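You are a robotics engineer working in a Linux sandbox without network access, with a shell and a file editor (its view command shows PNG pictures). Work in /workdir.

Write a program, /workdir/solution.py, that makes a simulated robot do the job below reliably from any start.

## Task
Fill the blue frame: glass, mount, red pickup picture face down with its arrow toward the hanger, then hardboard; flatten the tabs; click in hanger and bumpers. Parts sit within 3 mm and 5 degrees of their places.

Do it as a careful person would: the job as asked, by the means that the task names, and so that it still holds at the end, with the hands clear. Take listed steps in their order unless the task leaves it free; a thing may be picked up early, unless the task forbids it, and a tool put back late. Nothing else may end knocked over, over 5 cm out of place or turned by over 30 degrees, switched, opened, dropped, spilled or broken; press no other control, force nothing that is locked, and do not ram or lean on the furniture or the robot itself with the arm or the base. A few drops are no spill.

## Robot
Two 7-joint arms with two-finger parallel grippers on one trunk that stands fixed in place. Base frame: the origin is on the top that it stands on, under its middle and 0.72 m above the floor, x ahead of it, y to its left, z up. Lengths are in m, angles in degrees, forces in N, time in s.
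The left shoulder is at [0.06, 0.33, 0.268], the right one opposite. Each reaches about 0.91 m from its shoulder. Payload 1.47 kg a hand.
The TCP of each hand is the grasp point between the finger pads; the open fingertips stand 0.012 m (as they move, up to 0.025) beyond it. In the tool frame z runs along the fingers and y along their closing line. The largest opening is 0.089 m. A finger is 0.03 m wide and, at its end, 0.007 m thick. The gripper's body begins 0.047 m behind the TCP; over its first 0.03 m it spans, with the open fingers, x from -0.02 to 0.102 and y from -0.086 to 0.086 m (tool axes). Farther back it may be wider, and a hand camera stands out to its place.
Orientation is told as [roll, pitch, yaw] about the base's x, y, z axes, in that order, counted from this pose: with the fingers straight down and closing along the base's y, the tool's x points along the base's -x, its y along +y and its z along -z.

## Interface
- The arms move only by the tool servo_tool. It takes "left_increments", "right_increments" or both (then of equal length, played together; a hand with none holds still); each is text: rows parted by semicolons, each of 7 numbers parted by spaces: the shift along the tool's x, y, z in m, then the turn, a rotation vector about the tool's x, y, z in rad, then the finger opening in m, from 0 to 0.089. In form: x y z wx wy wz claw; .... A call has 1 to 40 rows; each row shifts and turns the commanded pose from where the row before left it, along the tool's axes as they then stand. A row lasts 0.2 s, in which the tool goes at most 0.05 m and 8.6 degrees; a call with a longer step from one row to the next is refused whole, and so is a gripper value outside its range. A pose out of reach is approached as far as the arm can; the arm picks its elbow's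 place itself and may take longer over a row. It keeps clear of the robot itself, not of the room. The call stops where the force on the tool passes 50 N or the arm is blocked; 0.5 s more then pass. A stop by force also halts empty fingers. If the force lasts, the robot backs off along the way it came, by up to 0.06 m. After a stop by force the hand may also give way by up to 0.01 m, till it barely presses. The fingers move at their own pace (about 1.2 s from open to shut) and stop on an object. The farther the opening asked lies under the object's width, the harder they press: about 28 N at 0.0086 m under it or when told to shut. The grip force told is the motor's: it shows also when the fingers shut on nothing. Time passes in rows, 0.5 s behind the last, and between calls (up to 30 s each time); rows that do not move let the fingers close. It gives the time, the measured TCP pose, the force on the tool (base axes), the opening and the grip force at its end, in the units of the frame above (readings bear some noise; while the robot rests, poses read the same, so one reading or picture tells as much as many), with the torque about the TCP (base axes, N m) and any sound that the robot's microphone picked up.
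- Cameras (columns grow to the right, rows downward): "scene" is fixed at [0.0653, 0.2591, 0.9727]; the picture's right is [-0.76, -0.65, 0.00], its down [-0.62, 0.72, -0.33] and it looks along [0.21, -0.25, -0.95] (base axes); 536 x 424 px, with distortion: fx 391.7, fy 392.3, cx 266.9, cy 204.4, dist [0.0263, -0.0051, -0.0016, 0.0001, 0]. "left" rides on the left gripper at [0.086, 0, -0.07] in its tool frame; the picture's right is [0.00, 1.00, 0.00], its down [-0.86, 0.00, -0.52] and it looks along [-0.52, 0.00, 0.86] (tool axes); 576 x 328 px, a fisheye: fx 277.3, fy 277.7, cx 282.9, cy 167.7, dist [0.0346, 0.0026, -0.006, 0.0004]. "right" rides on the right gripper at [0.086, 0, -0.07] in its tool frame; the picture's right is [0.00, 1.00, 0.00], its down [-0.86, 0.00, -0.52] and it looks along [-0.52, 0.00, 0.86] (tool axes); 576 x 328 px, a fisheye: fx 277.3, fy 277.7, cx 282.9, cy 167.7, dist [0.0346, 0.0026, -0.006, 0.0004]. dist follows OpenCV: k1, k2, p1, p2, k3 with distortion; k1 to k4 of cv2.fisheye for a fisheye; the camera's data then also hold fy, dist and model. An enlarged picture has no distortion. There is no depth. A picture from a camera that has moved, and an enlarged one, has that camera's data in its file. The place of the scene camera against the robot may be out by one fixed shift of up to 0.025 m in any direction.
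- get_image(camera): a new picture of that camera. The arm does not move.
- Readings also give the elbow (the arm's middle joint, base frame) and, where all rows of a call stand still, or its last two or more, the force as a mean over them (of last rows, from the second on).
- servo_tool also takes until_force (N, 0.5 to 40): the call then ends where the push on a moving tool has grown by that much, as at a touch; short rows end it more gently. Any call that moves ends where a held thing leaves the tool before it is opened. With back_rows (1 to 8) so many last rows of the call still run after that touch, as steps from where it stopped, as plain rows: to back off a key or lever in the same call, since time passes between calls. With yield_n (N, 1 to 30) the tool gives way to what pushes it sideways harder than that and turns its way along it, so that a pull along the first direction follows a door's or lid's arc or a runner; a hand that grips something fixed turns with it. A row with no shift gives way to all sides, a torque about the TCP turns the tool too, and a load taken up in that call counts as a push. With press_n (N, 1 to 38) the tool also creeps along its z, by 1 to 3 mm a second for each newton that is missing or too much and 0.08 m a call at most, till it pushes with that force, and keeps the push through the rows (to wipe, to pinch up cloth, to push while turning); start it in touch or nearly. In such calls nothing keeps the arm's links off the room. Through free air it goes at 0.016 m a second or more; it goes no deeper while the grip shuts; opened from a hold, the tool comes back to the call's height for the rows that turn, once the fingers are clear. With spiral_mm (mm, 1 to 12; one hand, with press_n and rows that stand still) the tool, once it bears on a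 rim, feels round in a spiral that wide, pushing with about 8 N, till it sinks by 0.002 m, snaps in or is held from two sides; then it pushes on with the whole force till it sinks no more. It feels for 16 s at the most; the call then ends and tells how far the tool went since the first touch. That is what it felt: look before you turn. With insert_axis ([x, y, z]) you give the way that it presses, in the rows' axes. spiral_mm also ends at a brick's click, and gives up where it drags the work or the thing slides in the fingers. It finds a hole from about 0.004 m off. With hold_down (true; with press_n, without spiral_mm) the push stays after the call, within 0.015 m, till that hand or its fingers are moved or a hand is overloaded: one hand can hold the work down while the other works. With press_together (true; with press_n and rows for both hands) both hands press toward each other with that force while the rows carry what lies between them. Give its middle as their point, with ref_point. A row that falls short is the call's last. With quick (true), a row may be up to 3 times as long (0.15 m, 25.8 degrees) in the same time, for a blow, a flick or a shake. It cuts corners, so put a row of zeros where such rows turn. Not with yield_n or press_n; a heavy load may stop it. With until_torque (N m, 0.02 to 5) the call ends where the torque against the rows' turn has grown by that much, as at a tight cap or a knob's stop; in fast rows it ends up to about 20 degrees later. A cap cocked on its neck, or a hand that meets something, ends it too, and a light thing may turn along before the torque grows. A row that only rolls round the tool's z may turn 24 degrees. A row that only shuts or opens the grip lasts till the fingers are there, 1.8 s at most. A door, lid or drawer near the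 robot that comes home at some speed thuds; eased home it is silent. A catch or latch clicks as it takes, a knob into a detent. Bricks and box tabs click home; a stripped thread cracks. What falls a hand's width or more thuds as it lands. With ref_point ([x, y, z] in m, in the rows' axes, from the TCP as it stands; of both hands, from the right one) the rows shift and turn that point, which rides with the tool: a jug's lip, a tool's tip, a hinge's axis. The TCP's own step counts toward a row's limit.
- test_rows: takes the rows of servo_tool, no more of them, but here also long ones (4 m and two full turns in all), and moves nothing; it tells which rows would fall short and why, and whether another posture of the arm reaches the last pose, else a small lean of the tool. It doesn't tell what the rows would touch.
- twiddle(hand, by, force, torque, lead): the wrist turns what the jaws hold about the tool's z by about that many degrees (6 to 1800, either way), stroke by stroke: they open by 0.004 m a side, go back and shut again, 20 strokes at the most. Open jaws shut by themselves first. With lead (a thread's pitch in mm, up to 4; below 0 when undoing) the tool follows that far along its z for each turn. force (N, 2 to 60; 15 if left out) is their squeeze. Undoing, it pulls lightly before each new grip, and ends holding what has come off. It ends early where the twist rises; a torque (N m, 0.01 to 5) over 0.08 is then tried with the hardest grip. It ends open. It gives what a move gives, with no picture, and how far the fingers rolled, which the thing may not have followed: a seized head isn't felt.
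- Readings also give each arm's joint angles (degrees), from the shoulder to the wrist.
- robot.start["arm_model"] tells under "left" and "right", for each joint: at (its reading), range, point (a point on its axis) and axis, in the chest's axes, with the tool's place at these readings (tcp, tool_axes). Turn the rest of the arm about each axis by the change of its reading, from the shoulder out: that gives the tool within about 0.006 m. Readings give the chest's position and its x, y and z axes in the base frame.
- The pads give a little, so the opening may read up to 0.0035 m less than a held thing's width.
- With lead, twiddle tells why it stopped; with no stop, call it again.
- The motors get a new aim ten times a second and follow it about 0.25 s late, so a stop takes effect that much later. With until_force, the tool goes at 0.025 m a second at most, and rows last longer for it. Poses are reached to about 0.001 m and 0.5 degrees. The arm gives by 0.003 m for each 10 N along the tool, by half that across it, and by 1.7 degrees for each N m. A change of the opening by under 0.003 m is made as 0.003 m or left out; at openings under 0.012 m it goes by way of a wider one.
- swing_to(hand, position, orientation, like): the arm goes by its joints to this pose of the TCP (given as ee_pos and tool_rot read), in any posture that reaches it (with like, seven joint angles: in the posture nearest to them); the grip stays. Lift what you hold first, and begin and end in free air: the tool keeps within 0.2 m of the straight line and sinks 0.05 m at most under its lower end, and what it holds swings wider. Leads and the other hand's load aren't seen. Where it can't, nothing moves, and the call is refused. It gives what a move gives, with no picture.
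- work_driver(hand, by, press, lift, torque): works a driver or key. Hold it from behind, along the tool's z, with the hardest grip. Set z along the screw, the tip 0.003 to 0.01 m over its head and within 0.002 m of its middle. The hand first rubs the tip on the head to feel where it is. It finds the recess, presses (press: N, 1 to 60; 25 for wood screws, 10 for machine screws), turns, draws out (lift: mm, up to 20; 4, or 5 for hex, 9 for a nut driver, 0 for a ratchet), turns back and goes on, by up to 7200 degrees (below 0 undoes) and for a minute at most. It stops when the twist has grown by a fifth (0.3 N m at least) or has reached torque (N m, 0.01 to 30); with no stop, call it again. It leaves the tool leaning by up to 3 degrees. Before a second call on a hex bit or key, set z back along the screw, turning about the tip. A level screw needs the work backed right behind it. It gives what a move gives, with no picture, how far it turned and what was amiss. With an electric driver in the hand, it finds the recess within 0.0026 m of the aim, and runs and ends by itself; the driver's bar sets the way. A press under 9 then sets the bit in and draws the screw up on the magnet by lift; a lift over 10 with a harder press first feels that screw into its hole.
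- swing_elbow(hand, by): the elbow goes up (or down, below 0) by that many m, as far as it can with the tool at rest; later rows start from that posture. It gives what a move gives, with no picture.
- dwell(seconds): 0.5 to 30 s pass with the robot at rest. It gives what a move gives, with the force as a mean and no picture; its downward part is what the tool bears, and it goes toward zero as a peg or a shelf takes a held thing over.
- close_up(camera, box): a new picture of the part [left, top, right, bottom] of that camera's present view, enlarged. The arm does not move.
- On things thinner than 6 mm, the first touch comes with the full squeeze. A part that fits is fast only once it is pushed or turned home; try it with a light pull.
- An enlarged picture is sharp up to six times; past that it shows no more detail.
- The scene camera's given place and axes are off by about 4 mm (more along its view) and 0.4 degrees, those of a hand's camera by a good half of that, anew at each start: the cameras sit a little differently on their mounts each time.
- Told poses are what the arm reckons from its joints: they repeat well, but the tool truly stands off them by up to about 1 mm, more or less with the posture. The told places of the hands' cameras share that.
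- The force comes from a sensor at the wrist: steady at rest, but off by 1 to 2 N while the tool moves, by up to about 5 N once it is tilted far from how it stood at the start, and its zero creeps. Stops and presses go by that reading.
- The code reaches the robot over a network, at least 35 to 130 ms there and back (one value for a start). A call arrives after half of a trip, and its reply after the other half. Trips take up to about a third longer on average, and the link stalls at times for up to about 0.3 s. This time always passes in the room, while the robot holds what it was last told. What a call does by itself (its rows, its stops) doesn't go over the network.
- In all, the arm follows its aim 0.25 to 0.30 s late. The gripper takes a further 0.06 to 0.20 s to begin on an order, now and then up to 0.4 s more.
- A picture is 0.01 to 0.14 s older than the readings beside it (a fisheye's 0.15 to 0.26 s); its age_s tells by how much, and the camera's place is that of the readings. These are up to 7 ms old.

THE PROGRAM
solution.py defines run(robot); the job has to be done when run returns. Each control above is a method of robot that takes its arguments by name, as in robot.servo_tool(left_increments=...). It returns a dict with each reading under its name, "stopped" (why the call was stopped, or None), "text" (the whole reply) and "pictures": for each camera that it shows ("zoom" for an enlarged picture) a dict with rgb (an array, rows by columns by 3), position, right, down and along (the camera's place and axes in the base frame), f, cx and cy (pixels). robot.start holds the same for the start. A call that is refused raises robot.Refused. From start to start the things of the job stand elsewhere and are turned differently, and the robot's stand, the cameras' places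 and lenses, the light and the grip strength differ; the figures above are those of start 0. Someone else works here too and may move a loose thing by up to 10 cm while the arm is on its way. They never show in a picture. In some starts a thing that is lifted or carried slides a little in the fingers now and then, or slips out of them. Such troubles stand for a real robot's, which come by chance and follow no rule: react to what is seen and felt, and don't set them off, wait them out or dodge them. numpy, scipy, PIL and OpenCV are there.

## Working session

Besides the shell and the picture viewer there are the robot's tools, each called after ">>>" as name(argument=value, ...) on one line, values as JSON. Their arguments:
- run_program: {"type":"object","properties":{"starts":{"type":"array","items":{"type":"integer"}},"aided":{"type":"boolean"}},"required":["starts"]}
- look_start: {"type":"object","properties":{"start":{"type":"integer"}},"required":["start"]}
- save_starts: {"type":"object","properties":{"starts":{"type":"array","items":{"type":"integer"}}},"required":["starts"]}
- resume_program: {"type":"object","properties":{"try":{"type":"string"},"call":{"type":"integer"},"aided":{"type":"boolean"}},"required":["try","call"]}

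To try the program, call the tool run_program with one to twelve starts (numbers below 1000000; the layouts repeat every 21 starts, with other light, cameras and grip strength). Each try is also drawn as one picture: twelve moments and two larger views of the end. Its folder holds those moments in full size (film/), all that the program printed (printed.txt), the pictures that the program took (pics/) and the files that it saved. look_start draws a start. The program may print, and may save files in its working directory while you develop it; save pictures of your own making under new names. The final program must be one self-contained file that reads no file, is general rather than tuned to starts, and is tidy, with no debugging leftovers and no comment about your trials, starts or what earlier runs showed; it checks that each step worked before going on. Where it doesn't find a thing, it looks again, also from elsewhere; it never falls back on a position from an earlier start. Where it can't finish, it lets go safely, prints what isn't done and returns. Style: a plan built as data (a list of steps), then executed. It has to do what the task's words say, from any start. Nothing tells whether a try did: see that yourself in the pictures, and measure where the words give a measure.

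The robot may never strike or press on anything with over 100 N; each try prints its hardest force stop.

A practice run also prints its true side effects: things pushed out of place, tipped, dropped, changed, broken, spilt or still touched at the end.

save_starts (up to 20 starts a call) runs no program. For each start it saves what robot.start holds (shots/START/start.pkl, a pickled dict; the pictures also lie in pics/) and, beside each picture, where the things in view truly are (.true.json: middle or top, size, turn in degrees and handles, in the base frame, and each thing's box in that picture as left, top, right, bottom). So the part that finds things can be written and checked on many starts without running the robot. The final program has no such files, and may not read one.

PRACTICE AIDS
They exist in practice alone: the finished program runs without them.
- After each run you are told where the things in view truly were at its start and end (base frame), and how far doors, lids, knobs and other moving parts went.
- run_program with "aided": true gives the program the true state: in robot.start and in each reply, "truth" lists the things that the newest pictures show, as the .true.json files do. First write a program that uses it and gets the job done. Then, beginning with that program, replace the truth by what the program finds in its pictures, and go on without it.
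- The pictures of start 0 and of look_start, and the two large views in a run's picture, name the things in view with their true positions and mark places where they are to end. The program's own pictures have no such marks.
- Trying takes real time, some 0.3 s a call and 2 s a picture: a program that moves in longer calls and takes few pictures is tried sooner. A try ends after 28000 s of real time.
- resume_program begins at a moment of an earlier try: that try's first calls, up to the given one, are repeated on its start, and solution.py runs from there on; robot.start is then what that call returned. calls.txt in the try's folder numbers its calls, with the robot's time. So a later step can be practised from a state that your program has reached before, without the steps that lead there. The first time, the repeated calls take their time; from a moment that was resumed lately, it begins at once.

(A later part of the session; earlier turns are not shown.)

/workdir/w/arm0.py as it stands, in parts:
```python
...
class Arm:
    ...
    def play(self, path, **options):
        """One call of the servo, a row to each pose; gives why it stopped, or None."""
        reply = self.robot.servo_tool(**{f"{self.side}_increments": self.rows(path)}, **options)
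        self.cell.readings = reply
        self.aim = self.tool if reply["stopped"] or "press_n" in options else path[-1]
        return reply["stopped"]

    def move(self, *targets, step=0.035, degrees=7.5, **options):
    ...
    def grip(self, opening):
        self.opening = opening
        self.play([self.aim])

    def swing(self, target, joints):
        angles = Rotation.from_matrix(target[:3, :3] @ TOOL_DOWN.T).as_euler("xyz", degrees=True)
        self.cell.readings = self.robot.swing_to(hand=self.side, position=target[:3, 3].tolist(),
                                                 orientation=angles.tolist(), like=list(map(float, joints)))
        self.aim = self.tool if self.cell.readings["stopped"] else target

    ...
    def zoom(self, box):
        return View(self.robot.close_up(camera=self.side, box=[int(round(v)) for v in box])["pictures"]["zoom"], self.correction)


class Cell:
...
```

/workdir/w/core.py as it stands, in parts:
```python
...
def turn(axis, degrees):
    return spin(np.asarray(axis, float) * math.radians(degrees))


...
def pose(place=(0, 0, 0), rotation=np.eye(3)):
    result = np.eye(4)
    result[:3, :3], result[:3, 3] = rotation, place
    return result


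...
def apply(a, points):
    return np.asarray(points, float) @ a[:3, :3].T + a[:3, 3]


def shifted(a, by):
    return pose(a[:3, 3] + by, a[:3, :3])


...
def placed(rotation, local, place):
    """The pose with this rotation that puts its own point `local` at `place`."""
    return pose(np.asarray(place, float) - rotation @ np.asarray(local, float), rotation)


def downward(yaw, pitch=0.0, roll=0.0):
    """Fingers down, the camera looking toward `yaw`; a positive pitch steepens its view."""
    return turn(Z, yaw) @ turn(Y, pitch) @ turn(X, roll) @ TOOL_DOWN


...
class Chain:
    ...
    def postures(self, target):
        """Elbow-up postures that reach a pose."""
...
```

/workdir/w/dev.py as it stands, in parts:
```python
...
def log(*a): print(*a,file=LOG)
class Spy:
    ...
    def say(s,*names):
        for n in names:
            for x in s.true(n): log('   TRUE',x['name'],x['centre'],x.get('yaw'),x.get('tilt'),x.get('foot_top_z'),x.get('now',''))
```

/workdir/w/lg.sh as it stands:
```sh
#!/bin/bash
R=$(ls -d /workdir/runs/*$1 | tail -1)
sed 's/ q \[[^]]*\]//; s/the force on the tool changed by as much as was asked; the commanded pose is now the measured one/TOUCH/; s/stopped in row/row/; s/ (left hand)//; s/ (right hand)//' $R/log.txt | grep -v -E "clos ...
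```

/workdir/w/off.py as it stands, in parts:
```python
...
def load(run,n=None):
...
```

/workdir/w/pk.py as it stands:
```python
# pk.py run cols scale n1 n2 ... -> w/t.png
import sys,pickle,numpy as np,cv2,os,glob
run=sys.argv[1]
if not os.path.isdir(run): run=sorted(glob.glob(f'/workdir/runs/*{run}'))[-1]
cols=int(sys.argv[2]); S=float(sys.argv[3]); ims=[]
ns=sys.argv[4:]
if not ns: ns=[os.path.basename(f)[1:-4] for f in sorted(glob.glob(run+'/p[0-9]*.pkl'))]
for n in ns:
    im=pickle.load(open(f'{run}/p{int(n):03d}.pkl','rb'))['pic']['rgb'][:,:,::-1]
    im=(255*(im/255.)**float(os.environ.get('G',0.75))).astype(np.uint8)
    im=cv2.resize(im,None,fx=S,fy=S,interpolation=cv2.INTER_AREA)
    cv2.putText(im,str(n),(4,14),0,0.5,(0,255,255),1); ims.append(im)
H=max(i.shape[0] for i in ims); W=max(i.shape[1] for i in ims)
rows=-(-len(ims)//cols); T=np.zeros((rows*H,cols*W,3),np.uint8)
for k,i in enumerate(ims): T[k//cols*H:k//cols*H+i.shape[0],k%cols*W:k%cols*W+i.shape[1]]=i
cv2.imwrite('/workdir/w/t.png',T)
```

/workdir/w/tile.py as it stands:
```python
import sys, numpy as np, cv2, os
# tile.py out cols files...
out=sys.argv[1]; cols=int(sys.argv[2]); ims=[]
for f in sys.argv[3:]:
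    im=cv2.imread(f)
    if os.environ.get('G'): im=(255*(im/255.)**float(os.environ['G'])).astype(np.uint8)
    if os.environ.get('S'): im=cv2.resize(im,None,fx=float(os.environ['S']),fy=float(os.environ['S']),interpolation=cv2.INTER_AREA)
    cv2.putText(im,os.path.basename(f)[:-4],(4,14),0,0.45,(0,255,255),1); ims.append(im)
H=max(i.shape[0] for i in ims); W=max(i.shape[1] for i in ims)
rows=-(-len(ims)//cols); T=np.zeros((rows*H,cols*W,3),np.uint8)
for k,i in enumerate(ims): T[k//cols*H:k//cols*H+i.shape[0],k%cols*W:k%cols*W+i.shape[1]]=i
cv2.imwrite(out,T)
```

>>> run_program(starts=[4], aided=true)

```text
start 4: the program ran to its end; ended at 59 s after 37 calls; force stops 0; side effects: fp frame is still touched; fp tab is still touched; picture: runs/013_start4/film.png
truly, at the start (base frame, m): blue frame middle [0.295, 0.01, 0.011], turned 90.0 degrees; glass pane middle [0.332, 0.285, 0.069], turned 90.0 degrees; window mount middle [0.294, 0.285, 0.069], turned 90.0 degrees; red pickup picture middle [0.256, 0.285, 0.069], turned 90.0 degrees; small hardboard back middle [0.218, 0.285, 0.069], turned 90.0 degrees; wall bumper middle [0.389, -0.174, 0.008], turned -91.0 degrees; wall bumper middle [0.146, -0.228, 0.008], turned 132.0 degrees; wall bumper middle [0.194, -0.208, 0.008], turned -108.0 degrees; wall bumper middle [0.187, -0.254, 0.008], turned 74.0 degrees; brass hanger middle [0.178, -0.151, 0.006], turned 9.0 degrees; left steel tab middle [0.295, -0.083, 0.026], turned to 100.0 degrees (shut 0.0, open 100.0); right steel tab middle [0.295, 0.103, 0.026], turned to 100.0 degrees (shut 0.0, open 100.0); far left steel tab middle [0.227, -0.04, 0.026], turned to 100.0 degrees (shut 0.0, open 100.0); far right steel tab middle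 [0.227, 0.06, 0.026], turned to 100.0 degrees (shut 0.0, open 100.0); scrap tray middle [0.29, -0.5, 0.013], turned 90.0 degrees
truly, at the end (base frame, m): blue frame middle [0.291, 0.015, 0.011], turned 90.0 degrees; glass pane middle [0.332, 0.285, 0.069], turned 90.0 degrees; window mount middle [0.294, 0.285, 0.069], turned 90.0 degrees; red pickup picture middle [0.256, 0.285, 0.069], turned 90.0 degrees; small hardboard back middle [0.218, 0.285, 0.069], turned 90.0 degrees; wall bumper middle [0.389, -0.174, 0.008], turned -91.0 degrees; wall bumper middle [0.146, -0.228, 0.008], turned 132.0 degrees; wall bumper middle [0.194, -0.208, 0.008], turned -108.0 degrees; wall bumper middle [0.187, -0.254, 0.008], turned 74.0 degrees; brass hanger middle [0.178, -0.151, 0.006], turned 9.0 degrees; scrap tray middle [0.29, -0.5, 0.013], turned 90.0 degrees; left steel tab middle [0.29, -0.077, 0.026], turned to 98.6 degrees (shut 0.0, open 100.0); rag middle [0.005, -0.14, 0.002], its own corners [[0.096, -0.243, 0.001], [0.115, -0.214, 0.003], [-0.101, -0.205, 0.004], [-0.112, -0.21, 0.001]], 50% lying open
truly, parts that move: left steel tab turns from 0 (shut) to 100 (open) degrees: 100 at the start, 98.6 to 100 on the way, 98.6 at the end; right steel tab turns from 0 (shut) to 100 (open) degrees: 100 at the start, 100 to 100 on the way, 100 at the end; far left steel tab turns from 0 (shut) to 100 (open) degrees: 100 at the start, 100 to 100 on the way, 100 at the end; far right steel tab turns from 0 (shut) to 100 (open) degrees: 100 at the start, 100 to 100 on the way, 100 at the end
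```

```bash
cd /workdir; cat runs/013_start4/log.txt; ls runs/013_start4/film;  python3 w/pk.py 013_start4 2 1
```

```text
left 110 20 0 z 28.5 w 0.0139 F [0.1, 0.3, 0.8] T [0.02, 0.04, 0.0] stopped in row 12 (l
left 110 30 0 z 29.2 w 0.0139 F [0.8, 0.5, 0.6] T [-0.07, 0.09, -0.06] stopped in row 11 (l
left 110 45 0 z 28.400000000000002 w 0.0139 F [0.1, 0.1, 1.0] T [0.05, 0.04, 0.0] stopped in row 10 (l
left 110 55 0 z 26.700000000000003 w 0.0139 F [0.1, 0.4, 1.3] T [0.05, 0.03, 0.0] stopped in row 9 (le
left 110 65 0 z 43.7 w 0.0139 F [-0.1, 0.4, 0.7] T [0.07, 0.02, 0.02] stopped in row 9 (le
left 110 70 0 z 70.4 w 0.0139 F [-0.1, 0.4, 0.4] T [0.03, 0.01, 0.01] stopped in row 9 (le
left 110 75 0 z 79.60000000000001 w 0.0139 F [0.1, 0.5, 0.5] T [0.05, 0.03, -0.02] stopped in row 8 (le
00_0s.png
01_7s.png
02_13s.png
03_20s.png
04_26s.png
05_33s.png
06_33s.png
07_39s.png
08_46s.png
09_52s.png
10_57s.png
11_59s.png
```

View /workdir/runs/013_start4/film.png

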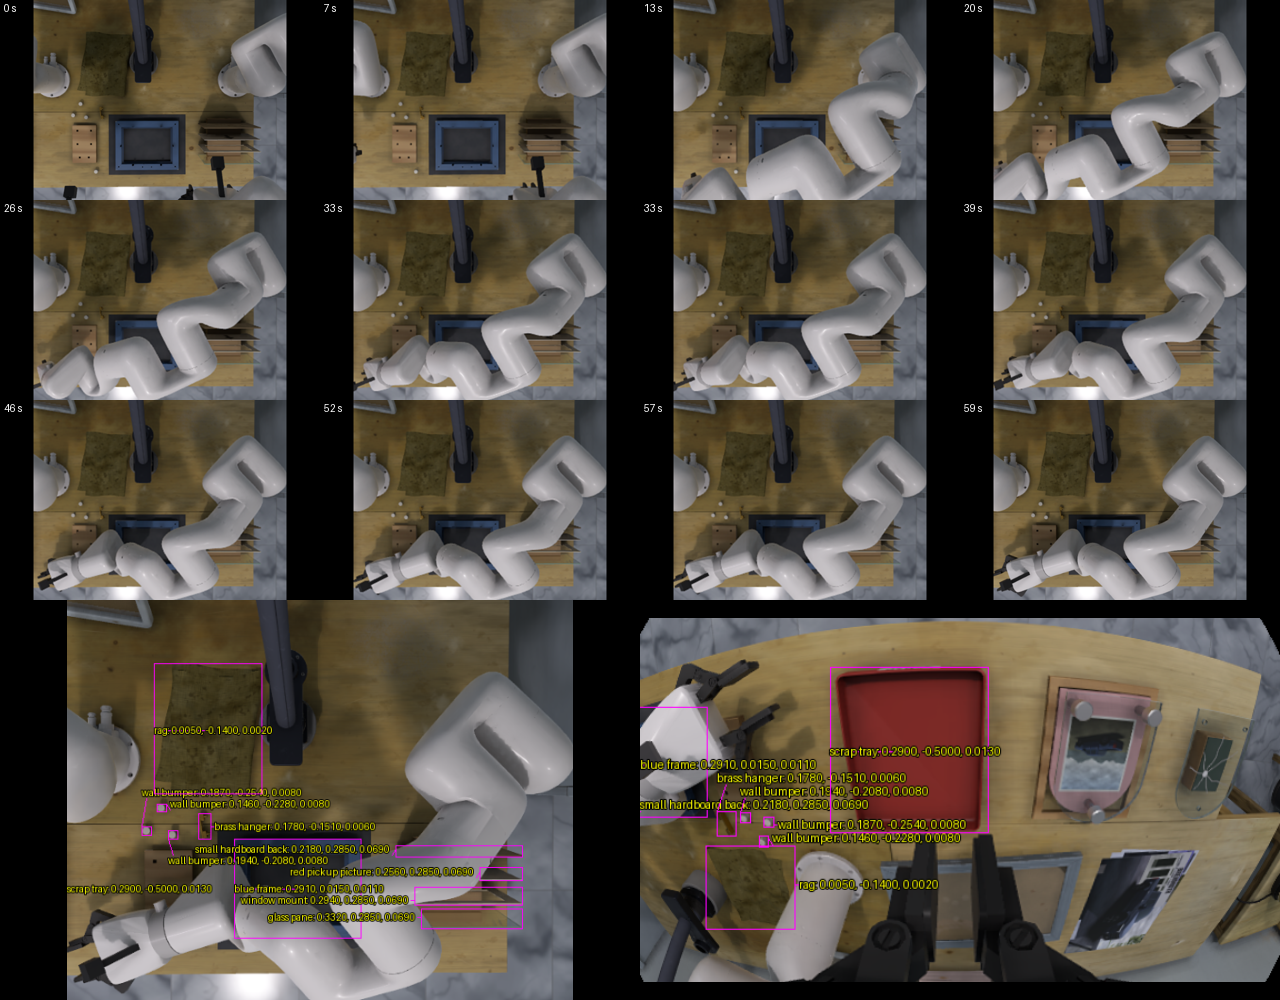

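```bash
cd /workdir; cat > w/e10.py <<'E'
def tip(w): return 0.0115+0.055*(math.sqrt(1-(w/0.11-0.148)**2)-0.75)
def run(robot):
    robot=Spy(robot); c=Cell(robot); a=c.left; b=c.right
    F=pose([0.295,0.01,0.02],turn(Z,-90))
    T=pose([0.40,0.30,0.30],downward(180)); a.swing(T,a.chain.postures(T)[0])
    R=downward(180); tp=[0,0,tip(0.014)]
    def txt(): log('    TEXT',c.readings['text'][:0], ' | '.join(l for l in c.readings['text'].split('\n') if not l.startswith(('left','right','chest','t:')))[:600])
    for k,(P,hole,off) in enumerate((([0.389,-0.174],[0.101,0.076],[0,0]),([0.194,-0.208],[0.101,-0.076],[0.002,0.0]),([0.187,-0.254],[-0.101,0.076],[0.002,0.002]))):
        b.opening=0.026
        T=placed(R,tp,[*P,0.06]); 
        if k==0: b.swing(shifted(T,Z*0.05),b.chain.postures(shifted(T,Z*0.05))[0])
        b.move(T); b.zoom([233,90,333,190]); b.move(placed(R,tp,[*P,0.0085]),step=0.01); b.zoom([243,160,323,240]); b.grip(0.0); b.zoom([243,160,323,240]); robot.say('bumper')
        b.move(T); H=apply(F,[*hole,0])+np.r_[off,0]
        b.move(placed(R,tp,H+Z*0.04),placed(R,tp,H+Z*0.012)); b.zoom([243,160,323,240])
        b.move(shifted(b.aim,-Z*0.012),until_force=3,step=0.002); txt(); b.zoom([243,160,323,240])
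        if k==0:
            for i in range(14):
                b.move(shifted(b.aim,-Z*0.0012)); txt()
        else:
            b.play([b.aim]*2,press_n=30,spiral_mm=4); txt()
        b.zoom([243,160,323,240]); robot.say('bumper','frame')
        b.aim=b.tool; b.move(shifted(b.aim,Z*0.002)); b.grip(0.026); b.move(shifted(b.aim,Z*0.03)); b.zoom([233,110,333,210]); robot.say('bumper')
        b.grip(0.0); b.move(shifted(b.aim,-Z*0.035),until_force=3,step=0.002); b.play([b.aim]*5,press_n=38); txt(); robot.say('bumper')
        b.move(shifted(b.aim,Z*0.05))
E
cat w/core.py w/arm0.py w/dev.py w/e10.py > solution.py
```

```text
(no output)
```

>>> resume_program(try="009_start4", call=101, aided=true)

```text
start 4: the program ran to its end; ended at 234 s after 78 calls; force stops 1, the hardest at 50 N; side effects: none; picture: runs/014_start4/film.png
truly, at the start (base frame, m): blue frame middle [0.295, 0.01, 0.011], turned 90.0 degrees; glass pane middle [0.332, 0.285, 0.069], turned 90.0 degrees; window mount middle [0.294, 0.285, 0.069], turned 90.0 degrees; red pickup picture middle [0.256, 0.285, 0.069], turned 90.0 degrees; small hardboard back middle [0.218, 0.285, 0.069], turned 90.0 degrees; wall bumper middle [0.389, -0.174, 0.008], turned -91.0 degrees; wall bumper middle [0.146, -0.228, 0.008], turned 132.0 degrees; wall bumper middle [0.194, -0.208, 0.008], turned -108.0 degrees; wall bumper middle [0.187, -0.254, 0.008], turned 74.0 degrees; brass hanger middle [0.178, -0.151, 0.006], turned 9.0 degrees; left steel tab middle [0.295, -0.083, 0.026], turned to 100.0 degrees (shut 0.0, open 100.0); right steel tab middle [0.295, 0.103, 0.026], turned to 100.0 degrees (shut 0.0, open 100.0); far left steel tab middle [0.227, -0.04, 0.026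], turned to 100.0 degrees (shut 0.0, open 100.0); far right steel tab middle [0.227, 0.06, 0.026], turned to 100.0 degrees (shut 0.0, open 100.0); scrap tray middle [0.29, -0.5, 0.013], turned 90.0 degrees
truly, at the end (base frame, m): blue frame middle [0.289, -0.001, 0.011], turned 87.0 degrees; glass pane middle [0.289, 0.0, 0.011], turned 87.0 degrees; red pickup picture middle [0.289, -0.001, 0.014], turned 87.0 degrees; small hardboard back middle [0.289, -0.001, 0.016], turned 87.0 degrees; wall bumper middle [0.359, -0.106, 0.022], turned -95.0 degrees; wall bumper middle [0.146, -0.228, 0.008], turned 132.0 degrees; wall bumper middle [0.207, -0.097, 0.022], turned -109.0 degrees; wall bumper middle [0.187, -0.254, 0.008], turned 74.0 degrees; brass hanger middle [0.178, -0.151, 0.006], turned 9.0 degrees; right steel tab middle [0.295, 0.091, 0.026], turned to 100.0 degrees (shut 0.0, open 100.0); near right steel tab middle [0.36, 0.045, 0.026], turned to 100.0 degrees (shut 0.0, open 100.0); far right steel tab middle [0.224, 0.053, 0.026], turned to 100.0 degrees (shut 0.0, open 100.0); near left steel tab middle [0.354, -0.055, 0.026], turned to 100.0 degrees (shut 0.0, open 100.0); far left steel tab middle [0.219, -0.047, 0.026], turned to 100.0 degrees (shut 0.0, open 100.0); left steel tab middle [0.284, -0.094, 0.026], turned to 100.0 degrees (shut 0.0, open 100.0)
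truly, parts that move: left steel tab turns from 0 (shut) to 100 (open) degrees: 100 at the start, 100 to 100 on the way, 100 at the end; right steel tab turns from 0 (shut) to 100 (open) degrees: 100 at the start, 100 to 100 on the way, 100 at the end; far left steel tab turns from 0 (shut) to 100 (open) degrees: 100 at the start, 100 to 100 on the way, 100 at the end; far right steel tab turns from 0 (shut) to 100 (open) degrees: 100 at the start, 100 to 100 on the way, 100 at the end; near left steel tab turns from 0 (shut) to 100 (open) degrees: 100 at the start, 100 to 100 on the way, 100 at the end; near right steel tab turns from 0 (shut) to 100 (open) degrees: 100 at the start, 100 to 100 on the way, 100 at the end
```

```bash
cd /workdir; W=330 w/lg.sh _start4 | sed 's/\[-\?1[78][0-9.]*\]//' | grep -v "TEXT  *$" | cut -c1-330 | head -90; python3 w/pk.py _start4 6 0.5
```

```text
#1 127.8 swing l [0.3998, 0.3004, 0.3] [0.1, -0.2, 180.0] F [0.0, 0.0, 0.5] T [-0.01, -0.01, 0.01] w 0.04 0.0   
#2 129.5 swing r [0.3893, -0.1735, 0.1346] [0.2, -0.1, -179.8] F [-0.2, -0.5, 0.1] T [0.07, -0.03, -0.01] w 0.0887 0.1   
#3 131.0 servo r [0.3887, -0.174, 0.0849] [-0.2, 0.1, -180.0] F [-0.2, -0.2, 0.4] T [0.03, -0.03, 0.0] w 0.0261 0.0   
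#5 132.9 servo r [0.3887, -0.1739, 0.0331] [-0.2, 0.0, -180.0] F [0.0, -0.3, 0.2] T [0.05, -0.01, 0.01] w 0.0261 0.0   
#7 134.4 servo r [0.3888, -0.1739, 0.0334] [-0.2, 0.1, -180.0] F [-0.1, -0.3, 0.2] T [0.04, -0.01, 0.01] w 0.0136 28.0   
   TRUE wall bumper [0.389, -0.174, 0.008] -91.0 0 [0.0, 0.015] 
   TRUE wall bumper [0.146, -0.228, 0.008] 132.0 0 [0.0, 0.015] 
   TRUE wall bumper [0.194, -0.208, 0.008] -108.0 0 [0.0, 0.015] 
   TRUE wall bumper [0.187, -0.254, 0.008] 74.0 0 [0.0, 0.015] 
#9 135.5 servo r [0.3887, -0.1742, 0.0851] [-0.2, 0.1, -180.0] F [0.3, -0.4, 0.1] T [0.06, 0.04, 0.0] w 0.0136 28.1   
#10 136.9 servo r [0.371, -0.0911, 0.0578] [-0.2, 0.0, -180.0] F [-0.5, -0.4, -0.1] T [0.05, -0.07, 0.0] w 0.0136 27.6   
#12 138.6 servo r [0.3709, -0.0909, 0.052] [-0.2, 0.1, -180.0] F [-0.1, -0.4, 0.1] T [0.06, -0.03, 0.0] w 0.0136 28.1 {'until_force': 3} row 5: the force on the tool changed by as much as was asked; the commanded pose now lies on the row's line, as far along as the tool got {'stopped in row 5 (right hand)': "the force on the too
    TEXT  row 5: the force on the tool changed by as much as was asked; the commanded pose now lies on the row's line, as far along as the tool got
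#14 139.5 servo r [0.3709, -0.091, 0.0507] [-0.2, 0.0, -180.0] F [0.0, -0.5, 0.1] T [0.07, 0.0, 0.0] w 0.0136 28.0   
#15 140.3 servo r [0.3709, -0.0911, 0.0495] [-0.1, 0.0, -180.0] F [0.1, -0.6, 0.2] T [0.09, 0.02, 0.0] w 0.0136 27.6   
#16 141.1 servo r [0.3709, -0.0911, 0.0486] [-0.2, 0.1, -180.0] F [0.0, -0.2, 0.5] T [0.03, -0.02, 0.0] w 0.0136 27.6   
#17 141.9 servo r [0.371, -0.091, 0.0486] [-0.2, 0.1, -180.0] F [-0.3, -0.6, 2.7] T [0.04, 0.02, 0.0] w 0.0136 27.8   
#18 142.7 servo r [0.3711, -0.0909, 0.0485] [-0.1, 0.1, -180.0] F [-1.6, -1.3, 5.5] T [0.02, 0.04, 0.0] w 0.0136 27.6   
#19 143.5 servo r [0.3711, -0.0907, 0.0484] [-0.1, 0.0, -180.0] F [-3.5, -2.7, 10.6] T [-0.03, 0.08, 0.0] w 0.0136 28.2   
#20 144.4 servo r [0.3712, -0.0907, 0.0484] [-0.1, 0.0, -179.9] F [-4.3, -3.6, 13.0] T [-0.03, 0.12, 0.0] w 0.0136 28.4   
#21 145.2 servo r [0.3712, -0.0906, 0.0484] [-0.1, 0.0, -179.9] F [-5.3, -4.2, 15.5] T [-0.07, 0.14, 0.0] w 0.0136 28.0   
#22 146.0 servo r [0.3713, -0.0906, 0.0483] [-0.1, 0.0, -179.9] F [-6.2, -4.9, 17.9] T [-0.09, 0.17, 0.0] w 0.0136 27.7   
#23 146.8 servo r [0.3714, -0.0905, 0.0484] [-0.1, 0.0, -179.9] F [-7.1, -5.6, 20.4] T [-0.1, 0.19, 0.0] w 0.0136 28.2   
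#24 147.6 servo r [0.3716, -0.0904, 0.0484] [0.0, 0.0, -179.9] F [-8.0, -6.3, 22.8] T [-0.12, 0.22, 0.0] w 0.0136 27.8   
#25 148.4 servo r [0.3714, -0.0907, 0.0471] [-0.2, 0.2, -179.9] F [-7.4, -5.6, 23.1] T [-0.07, 0.15, 0.0] w 0.0136 27.9   {'heard': 'snap'}
    TEXT  heard: snap
#26 149.2 servo r [0.3716, -0.0906, 0.0469] [-0.1, 0.2, -180.0] F [-7.9, -7.4, 26.0] T [-0.14, 0.17, 0.0] w 0.0136 28.0   
#27 150.1 servo r [0.3718, -0.0905, 0.0467] [-0.1, 0.2, -179.9] F [-7.9, -7.6, 26.3] T [-0.13, 0.18, 0.0] w 0.0136 27.5   
   TRUE wall bumper [0.372, -0.09, 0.022] -91.0 0 [0.014, 0.029] 
   TRUE wall bumper [0.146, -0.228, 0.008] 132.0 0 [0.0, 0.015] 
   TRUE wall bumper [0.194, -0.208, 0.008] -108.0 0 [0.0, 0.015] 
   TRUE wall bumper [0.187, -0.254, 0.008] 74.0 0 [0.0, 0.015] 
   TRUE blue frame [0.295, 0.01, 0.011] 90.0 0 [0.002, 0.02] 
#29 150.9 servo r [0.3719, -0.0904, 0.0467] [-0.1, 0.2, -179.9] F [-7.3, -7.0, 24.1] T [-0.13, 0.15, 0.0] w 0.0136 28.2   
#30 152.6 servo r [0.3717, -0.0907, 0.0467] [-0.1, 0.1, -180.0] F [0.1, -0.4, 0.0] T [0.06, 0.0, 0.0] w 0.0264 0.1   
#31 153.4 servo r [0.371, -0.0912, 0.0671] [-0.1, 0.1, -179.9] F [0.1, -0.3, -0.2] T [0.04, 0.01, 0.0] w 0.0264 0.1   
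   TRUE wall bumper [0.372, -0.09, 0.022] -91.0 0 [0.014, 0.029] 
   TRUE wall bumper [0.146, -0.228, 0.008] 132.0 0 [0.0, 0.015] 
   TRUE wall bumper [0.194, -0.208, 0.008] -108.0 0 [0.0, 0.015] 
   TRUE wall bumper [0.187, -0.254, 0.008] 74.0 0 [0.0, 0.015] 
#33 154.9 servo r [0.3711, -0.0911, 0.0671] [-0.1, 0.1, -180.0] F [0.2, -0.3, -0.2] T [0.05, 0.02, 0.0] w 0.0 20.5   
#34 157.4 servo r [0.3714, -0.0911, 0.0533] [-0.1, 0.1, -180.0] F [-0.3, -0.6, 0.9] T [0.05, -0.01, 0.0] w 0.0 21.8 {'until_force': 3} row 10: the force on the tool changed by as much as was asked; the commanded pose now lies on the row's line, as far along as the tool got {'stopped in row 10 (right hand)': "the force on the too
#35 159.0 servo r [0.3718, -0.0903, 0.0528] [0.0, 0.0, -179.9] F [-14.3, -11.3, 39.6] T [-0.23, 0.36, 0.01] w 0.0 21.5 {'press_n': 38}  
   TRUE wall bumper [0.372, -0.09, 0.022] -91.0 1 [0.014, 0.029] 
   TRUE wall bumper [0.146, -0.228, 0.008] 132.0 0 [0.0, 0.015] 
   TRUE wall bumper [0.194, -0.208, 0.008] -108.0 0 [0.0, 0.015] 
   TRUE wall bumper [0.187, -0.254, 0.008] 74.0 0 [0.0, 0.015] 
#36 160.0 servo r [0.3705, -0.0909, 0.0872] [-0.2, 0.2, -179.9] F [0.3, -0.5, 0.2] T [0.07, 0.04, -0.01] w 0.0 20.9   
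#37 163.0 servo r [0.1926, -0.2085, 0.0693] [-0.3, 0.1, 180.0] F [0.3, -0.7, 0.5] T [0.09, 0.04, 0.0] w 0.0261 0.1   
#39 165.9 servo r [0.1927, -0.2071, 0.025] [0.1, 0.0, -179.9] F [0.1, 0.2, 0.7] T [0.0, 0.0, 0.01] w 0.0296 1.2  row 6: the force on the tool passed its limit at 50 N (the readings are from after the stop); the commanded pose is now the measured one {'stops so far': '1, the hardest at 50 N', 'stopped in row 6 (right hand)': 'the
#41 167.2 servo r [0.1929, -0.2072, 0.0252] [0.1, 0.0, -180.0] F [0.1, -0.2, 0.5] T [0.06, 0.0, 0.0] w 0.0139 27.9   {'stops so far': '1, the hardest at 50 N'}
   TRUE wall bumper [0.372, -0.09, 0.022] -91.0 0 [0.014, 0.029] 
   TRUE wall bumper [0.146, -0.228, 0.008] 132.0 0 [0.0, 0.015] 
   TRUE wall bumper [0.194, -0.207, 0.008] -108.0 2 [0.0, 0.015] 
   TRUE wall bumper [0.187, -0.254, 0.008] 74.0 0 [0.0, 0.015] 
#43 168.3 servo r [0.1937, -0.2081, 0.0857] [0.1, 0.0, -180.0] F [0.1, -0.5, -0.1] T [0.08, 0.01, 0.01] w 0.0139 28.1   {'stops so far': '1, the hardest at 50 N'}
#44 169.9 servo r [0.2218, -0.0912, 0.0574] [0.1, 0.1, -179.9] F [0.5, -0.8, 0.2] T [0.11, 0.07, 0.0] w 0.0139 27.2   {'stops so far': '1, the hardest at 50 N'}
#46 171.8 servo r [0.2212, -0.0914, 0.0456] [0.1, 0.0, -180.0] F [0.0, -0.4, 0.2] T [0.06, -0.01, 0.0] w 0.0139 27.6 {'until_force': 3}  {'stops so far': '1, the hardest at 50 N'}
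    TEXT  stops so far: 1, the hardest at 50 N
#48 189.1 servo r [0.2221, -0.0912, 0.0451] [-0.1, 0.2, -179.4] F [3.1, -1.3, 9.0] T [-0.01, 0.04, 0.0] w 0.0139 28.0 {'press_n': 30, 'spiral_mm': 4}  {'the right tool went since the first touch': [0.0006, 0.0, 0.0], 'stops so far': '1, the hardest at 50 N'}
    TEXT  the right tool went since the first touch: [0.0006, 0.0, 0.0] | stops so far: 1, the hardest at 50 N
   TRUE wall bumper [0.372, -0.09, 0.022] -91.0 0 [0.014, 0.029] 
   TRUE wall bumper [0.146, -0.228, 0.008] 132.0 0 [0.0, 0.015] 
   TRUE wall bumper [0.223, -0.091, 0.028] -107.0 1 [0.02, 0.035] 
   TRUE wall bumper [0.187, -0.254, 0.008] 74.0 0 [0.0, 0.015] 
   TRUE blue frame [0.296, 0.01, 0.011] 90.0 0 [0.002, 0.02] 
#50 190.0 servo r [0.2202, -0.092, 0.0452] [-0.1, 0.4, -179.9] F [1.9, -1.3, 3.5] T [0.07, -0.01, 0.02] w 0.0139 27.9   {'stops so far': '1, the hardest at 50 N'}
#51 191.6 servo r [0.2202, -0.092, 0.0452] [-0.1, 0.2, -179.8] F [0.1, -0.5, 0.1] T [0.07, 0.01, 0.0] w 0.0261 0.1   {'stops so far': '1, the hardest at 50 N'}
#52 192.4 servo r [0.2187, -0.0918, 0.0747] [-0.2, 0.3, -179.9] F [0.1, -0.7, 0.1] T [0.1, 0.02, 0.0] w 0.0261 0.1   {'stops so far': '1, the hardest at 50 N'}
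   TRUE wall bumper [0.372, -0.09, 0.022] -91.0 0 [0.014, 0.029] 
   TRUE wall bumper [0.146, -0.228, 0.008] 132.0 0 [0.0, 0.015] 
   TRUE wall bumper [0.22, -0.091, 0.023] -106.0 0 [0.015, 0.03] 
   TRUE wall bumper [0.187, -0.254, 0.008] 74.0 0 [0.0, 0.015] 
#54 193.9 servo r [0.2191, -0.0917, 0.0746] [-0.1, -0.2, -179.9] F [0.1, -0.4, 0.0] T [0.05, 0.01, 0.0] w 0.0 21.2   {'stops so far': '1, the hardest at 50 N'}
#55 197.0 servo r [0.2192, -0.0916, 0.0545] [-0.1, -0.2, -179.9] F [0.2, -0.6, 1.1] T [0.06, 0.01, 0.0] w 0.0 21.6 {'until_force': 3} row 13: the force on the tool changed by as much as was asked; the commanded pose now lies on the row's line, as far along as the tool got {'stops so far': '1, the hardest at 50 N', 'stopped in ro
#56 198.6 servo r [0.2194, -0.0908, 0.0526] [0.1, -0.2, -179.8] F [-5.3, -11.7, 37.5] T [-0.24, 0.11, -0.01] w 0.0 21.9 {'press_n': 38}  {'heard': 'snap', 'stops so far': '1, the hardest at 50 N'}
    TEXT  heard: snap | stops so far: 1, the hardest at 50 N
   TRUE wall bumper [0.372, -0.09, 0.022] -91.0 0 [0.014, 0.029] 
   TRUE wall bumper [0.146, -0.228, 0.008] 132.0 0 [0.0, 0.015] 
   TRUE wall bumper [0.22, -0.091, 0.022] -106.0 3 [0.014, 0.029] 
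   TRUE wall bumper [0.187, -0.254, 0.008] 74.0 0 [0.0, 0.015] 
#57 199.6 servo r [0.2188, -0.0925, 0.0909] [-0.2, -0.2, -179.9] F [0.2, -0.3, -0.1] T [0.05, 0.02, 0.0] w 0.0 21.2   {'stops so far': '1, the hardest at 50 N'}
#58 201.6 servo r [0.1896, -0.2391, 0.0747] [-0.2, 0.3, 179.6] F [-0.3, -0.5, -0.1] T [0.08, -0.04, 0.0] w 0.0261 0.1   {'stops so far': '1, the hardest at 50 N'}
#60 202.7 servo r [0.1917, -0.238, 0.0675] [0.3, -0.3, 179.6] F [0.1, -0.4, 0.2] T [0.05, 0.01, 0.01] w 0.0261 0.1   {'stops so far': '1, the hardest at 50 N'}
#62 204.2 servo r [0.1917, -0.238, 0.0675] [0.3, -0.2, 179.6] F [0.0, -0.5, 0.3] T [0.07, -0.01, 0.01] w 0.0 22.3   {'stops so far': '1, the hardest at 50 N'}
   TRUE wall bumper [0.372, -0.09, 0.022] -91.0 0 [0.014, 0.029] 
   TRUE wall bumper [0.146, -0.228, 0.008] 132.0 0 [0.0, 0.015] 
   TRUE wall bumper [0.22, -0.091, 0.022] -106.0 0 [0.014, 0.029] 
   TRUE wall bumper [0.187, -0.254, 0.008] 74.0 0 [0.0, 0.015] 
#64 205.3 servo r [0.1914, -0.237, 0.1191] [0.2, 0.0, 179.6] F [0.1, -0.5, 0.0] T [0.08, 0.02, 0.0] w 0.0 22.6   {'stops so far': '1, the hardest at 50 N'}
```

View /workdir/w/t.png

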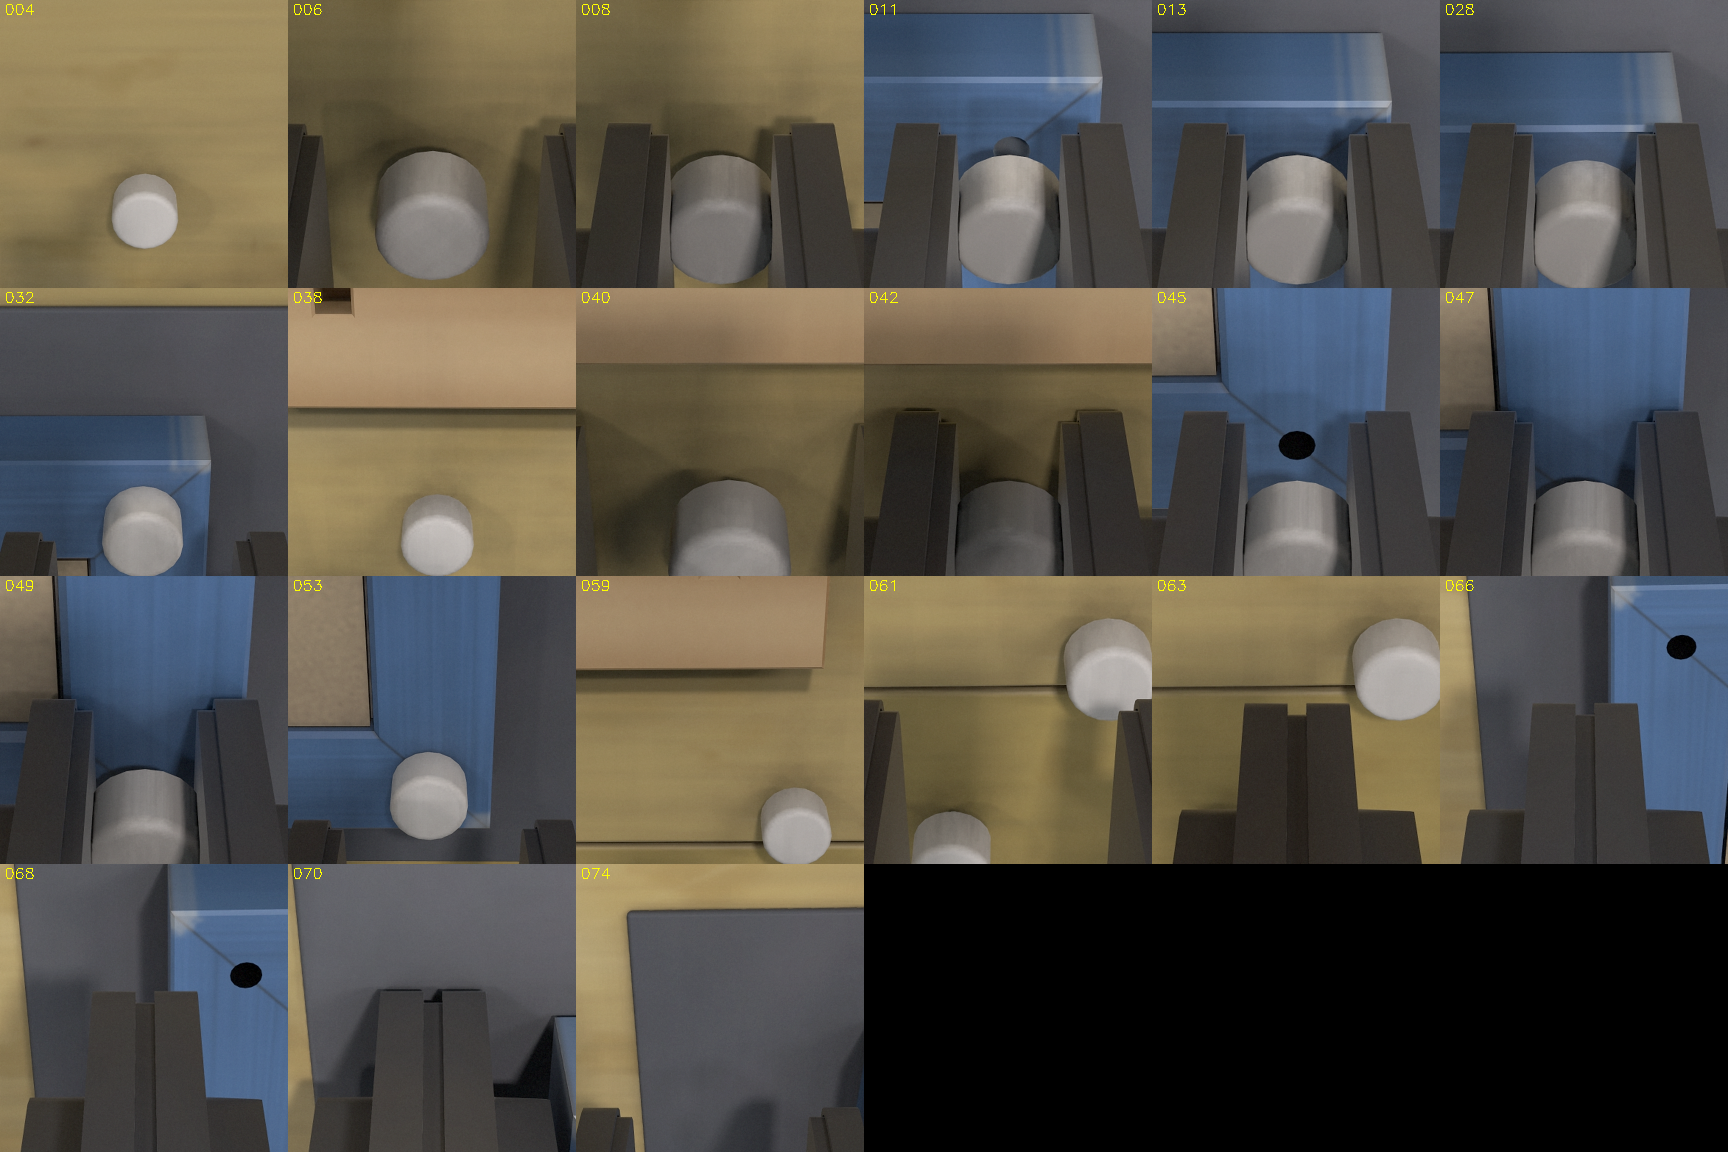

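```bash
cd /workdir; grep -E "^#(58|60) " runs/014_start4/log.txt | cut -c1-260; grep -E "close_up|get_image" runs/009_start4/log.txt | head -30 | tr '\n' ';' | sed "s/'camera': //g"; G=0.75 python3 w/tile.py w/t.png 3 runs/006_start4/pics/0{13,16}_left.png runs/006_start4/pics/0{14,17}_zoom.png; ls runs/006_start4/*.pkl; python3 - <<'E'
import pickle,glob,cv2,numpy as np
ims=[]
for f in sorted(glob.glob('/workdir/runs/006_start4/p0*.pkl'))[2:11]:
    d=pickle.load(open(f,'rb')); d=d.get('pic',d); im=d['rgb'][:,:,::-1]; im=(255*(im/255.)**.75).astype(np.uint8)
    ims.append(cv2.copyMakeBorder(im,0,576-im.shape[0],0,576-im.shape[1],0))
cv2.imwrite('/workdir/w/t.png',cv2.resize(np.vstack([np.hstack(ims[i:i+3]) for i in (0,3,6)]),None,fx=.8,fy=.8,interpolation=cv2.INTER_AREA))
E
```

```text
#58 201.6 servo r [0.1896, -0.2391, 0.0747] [-0.2, 0.3, 179.6] F [-0.3, -0.5, -0.1] T [0.08, -0.04, 0.0] w 0.0261 0.1 q [82, -116, -74, 182, -73, 115, 84]   {'stops so far': '1, the hardest at 50 N'}
#60 202.7 servo r [0.1917, -0.238, 0.0675] [0.3, -0.3, 179.6] F [0.1, -0.4, 0.2] T [0.05, 0.01, 0.01] w 0.0261 0.1 q [82, -116, -77, 181, -77, 116, 84]   {'stops so far': '1, the hardest at 50 N'}
#23 close_up {'left', 'box': [233, 0, 333, 100]};#25 close_up {'left', 'box': [233, 0, 333, 100]};#27 get_image {'right'};#29 close_up {'right', 'box': [180, 60, 400, 280]};#31 close_up {'right', 'box': [180, 60, 400, 280]};#33 close_up {'right', 'box': [180, 60, 400, 280]};#35 close_up {'left', 'box': [130, 0, 436, 300]};#45 close_up {'left', 'box': [233, 0, 333, 100]};#47 close_up {'left', 'box': [233, 0, 333, 100]};#49 get_image {'right'};#51 close_up {'right', 'box': [180, 60, 400, 280]};#53 close_up {'right', 'box': [180, 60, 400, 280]};#55 close_up {'right', 'box': [180, 60, 400, 280]};#57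 close_up {'left', 'box': [130, 0, 436, 300]};#67 close_up {'left', 'box': [233, 0, 333, 100]};#69 close_up {'left', 'box': [233, 0, 333, 100]};#71 get_image {'right'};#73 close_up {'right', 'box': [180, 60, 400, 280]};#75 close_up {'right', 'box': [180, 60, 400, 280]};#77 close_up {'right', 'box': [180, 60, 400, 280]};#79 close_up {'left', 'box': [130, 0, 436, 300]};#89 close_up {'left', 'box': [233, 0, 333, 100]};#91 close_up {'left', 'box': [233, 0, 333, 100]};#93 get_image {'right'};#95 close_up {'right', 'box': [180, 60, 400, 280]};#97 close_up {'right', 'box': [180, 60, 400, 280]};#99 close_up {'right', 'box': [180, 60, 400, 280]};#101 close_up {'left', 'box': [130, 0, 436, 300]};runs/006_start4/p001_left.pkl
runs/006_start4/p002_left.pkl
runs/006_start4/p003_left.pkl
runs/006_start4/p004_left.pkl
runs/006_start4/p005_left.pkl
runs/006_start4/p006_left.pkl
runs/006_start4/p007_left.pkl
runs/006_start4/p008_left.pkl
runs/006_start4/p009_left.pkl
runs/006_start4/p010_left.pkl
runs/006_start4/p011_left.pkl
runs/006_start4/p012_scene.pklTraceback (most recent call last):
  File "<stdin>", line 4, in <module>
KeyError: 'rgb'
```

View /workdir/w/t.png

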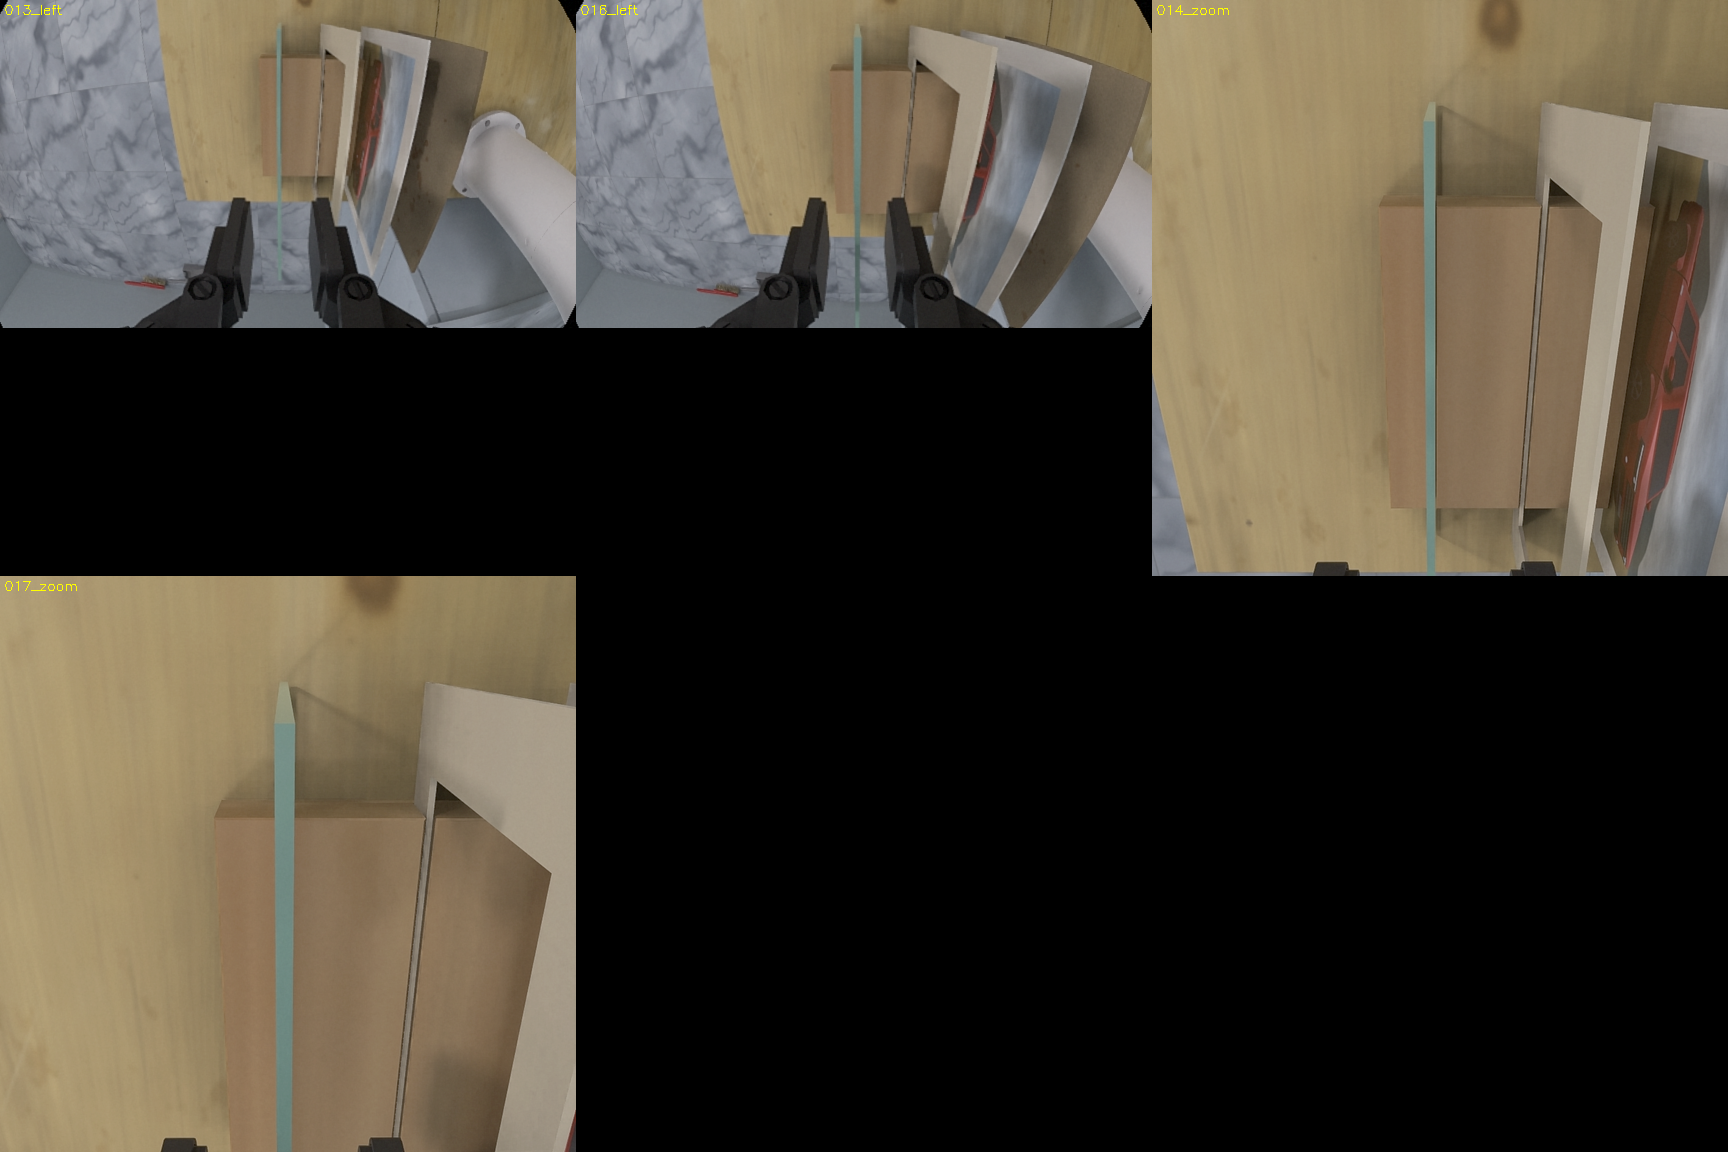

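```bash
cd /workdir; python3 w/pk.py 009_start4 4 0.7 23 45 67 89 27 49 71 93 35 57 79 101
```

```text
(no output)
```

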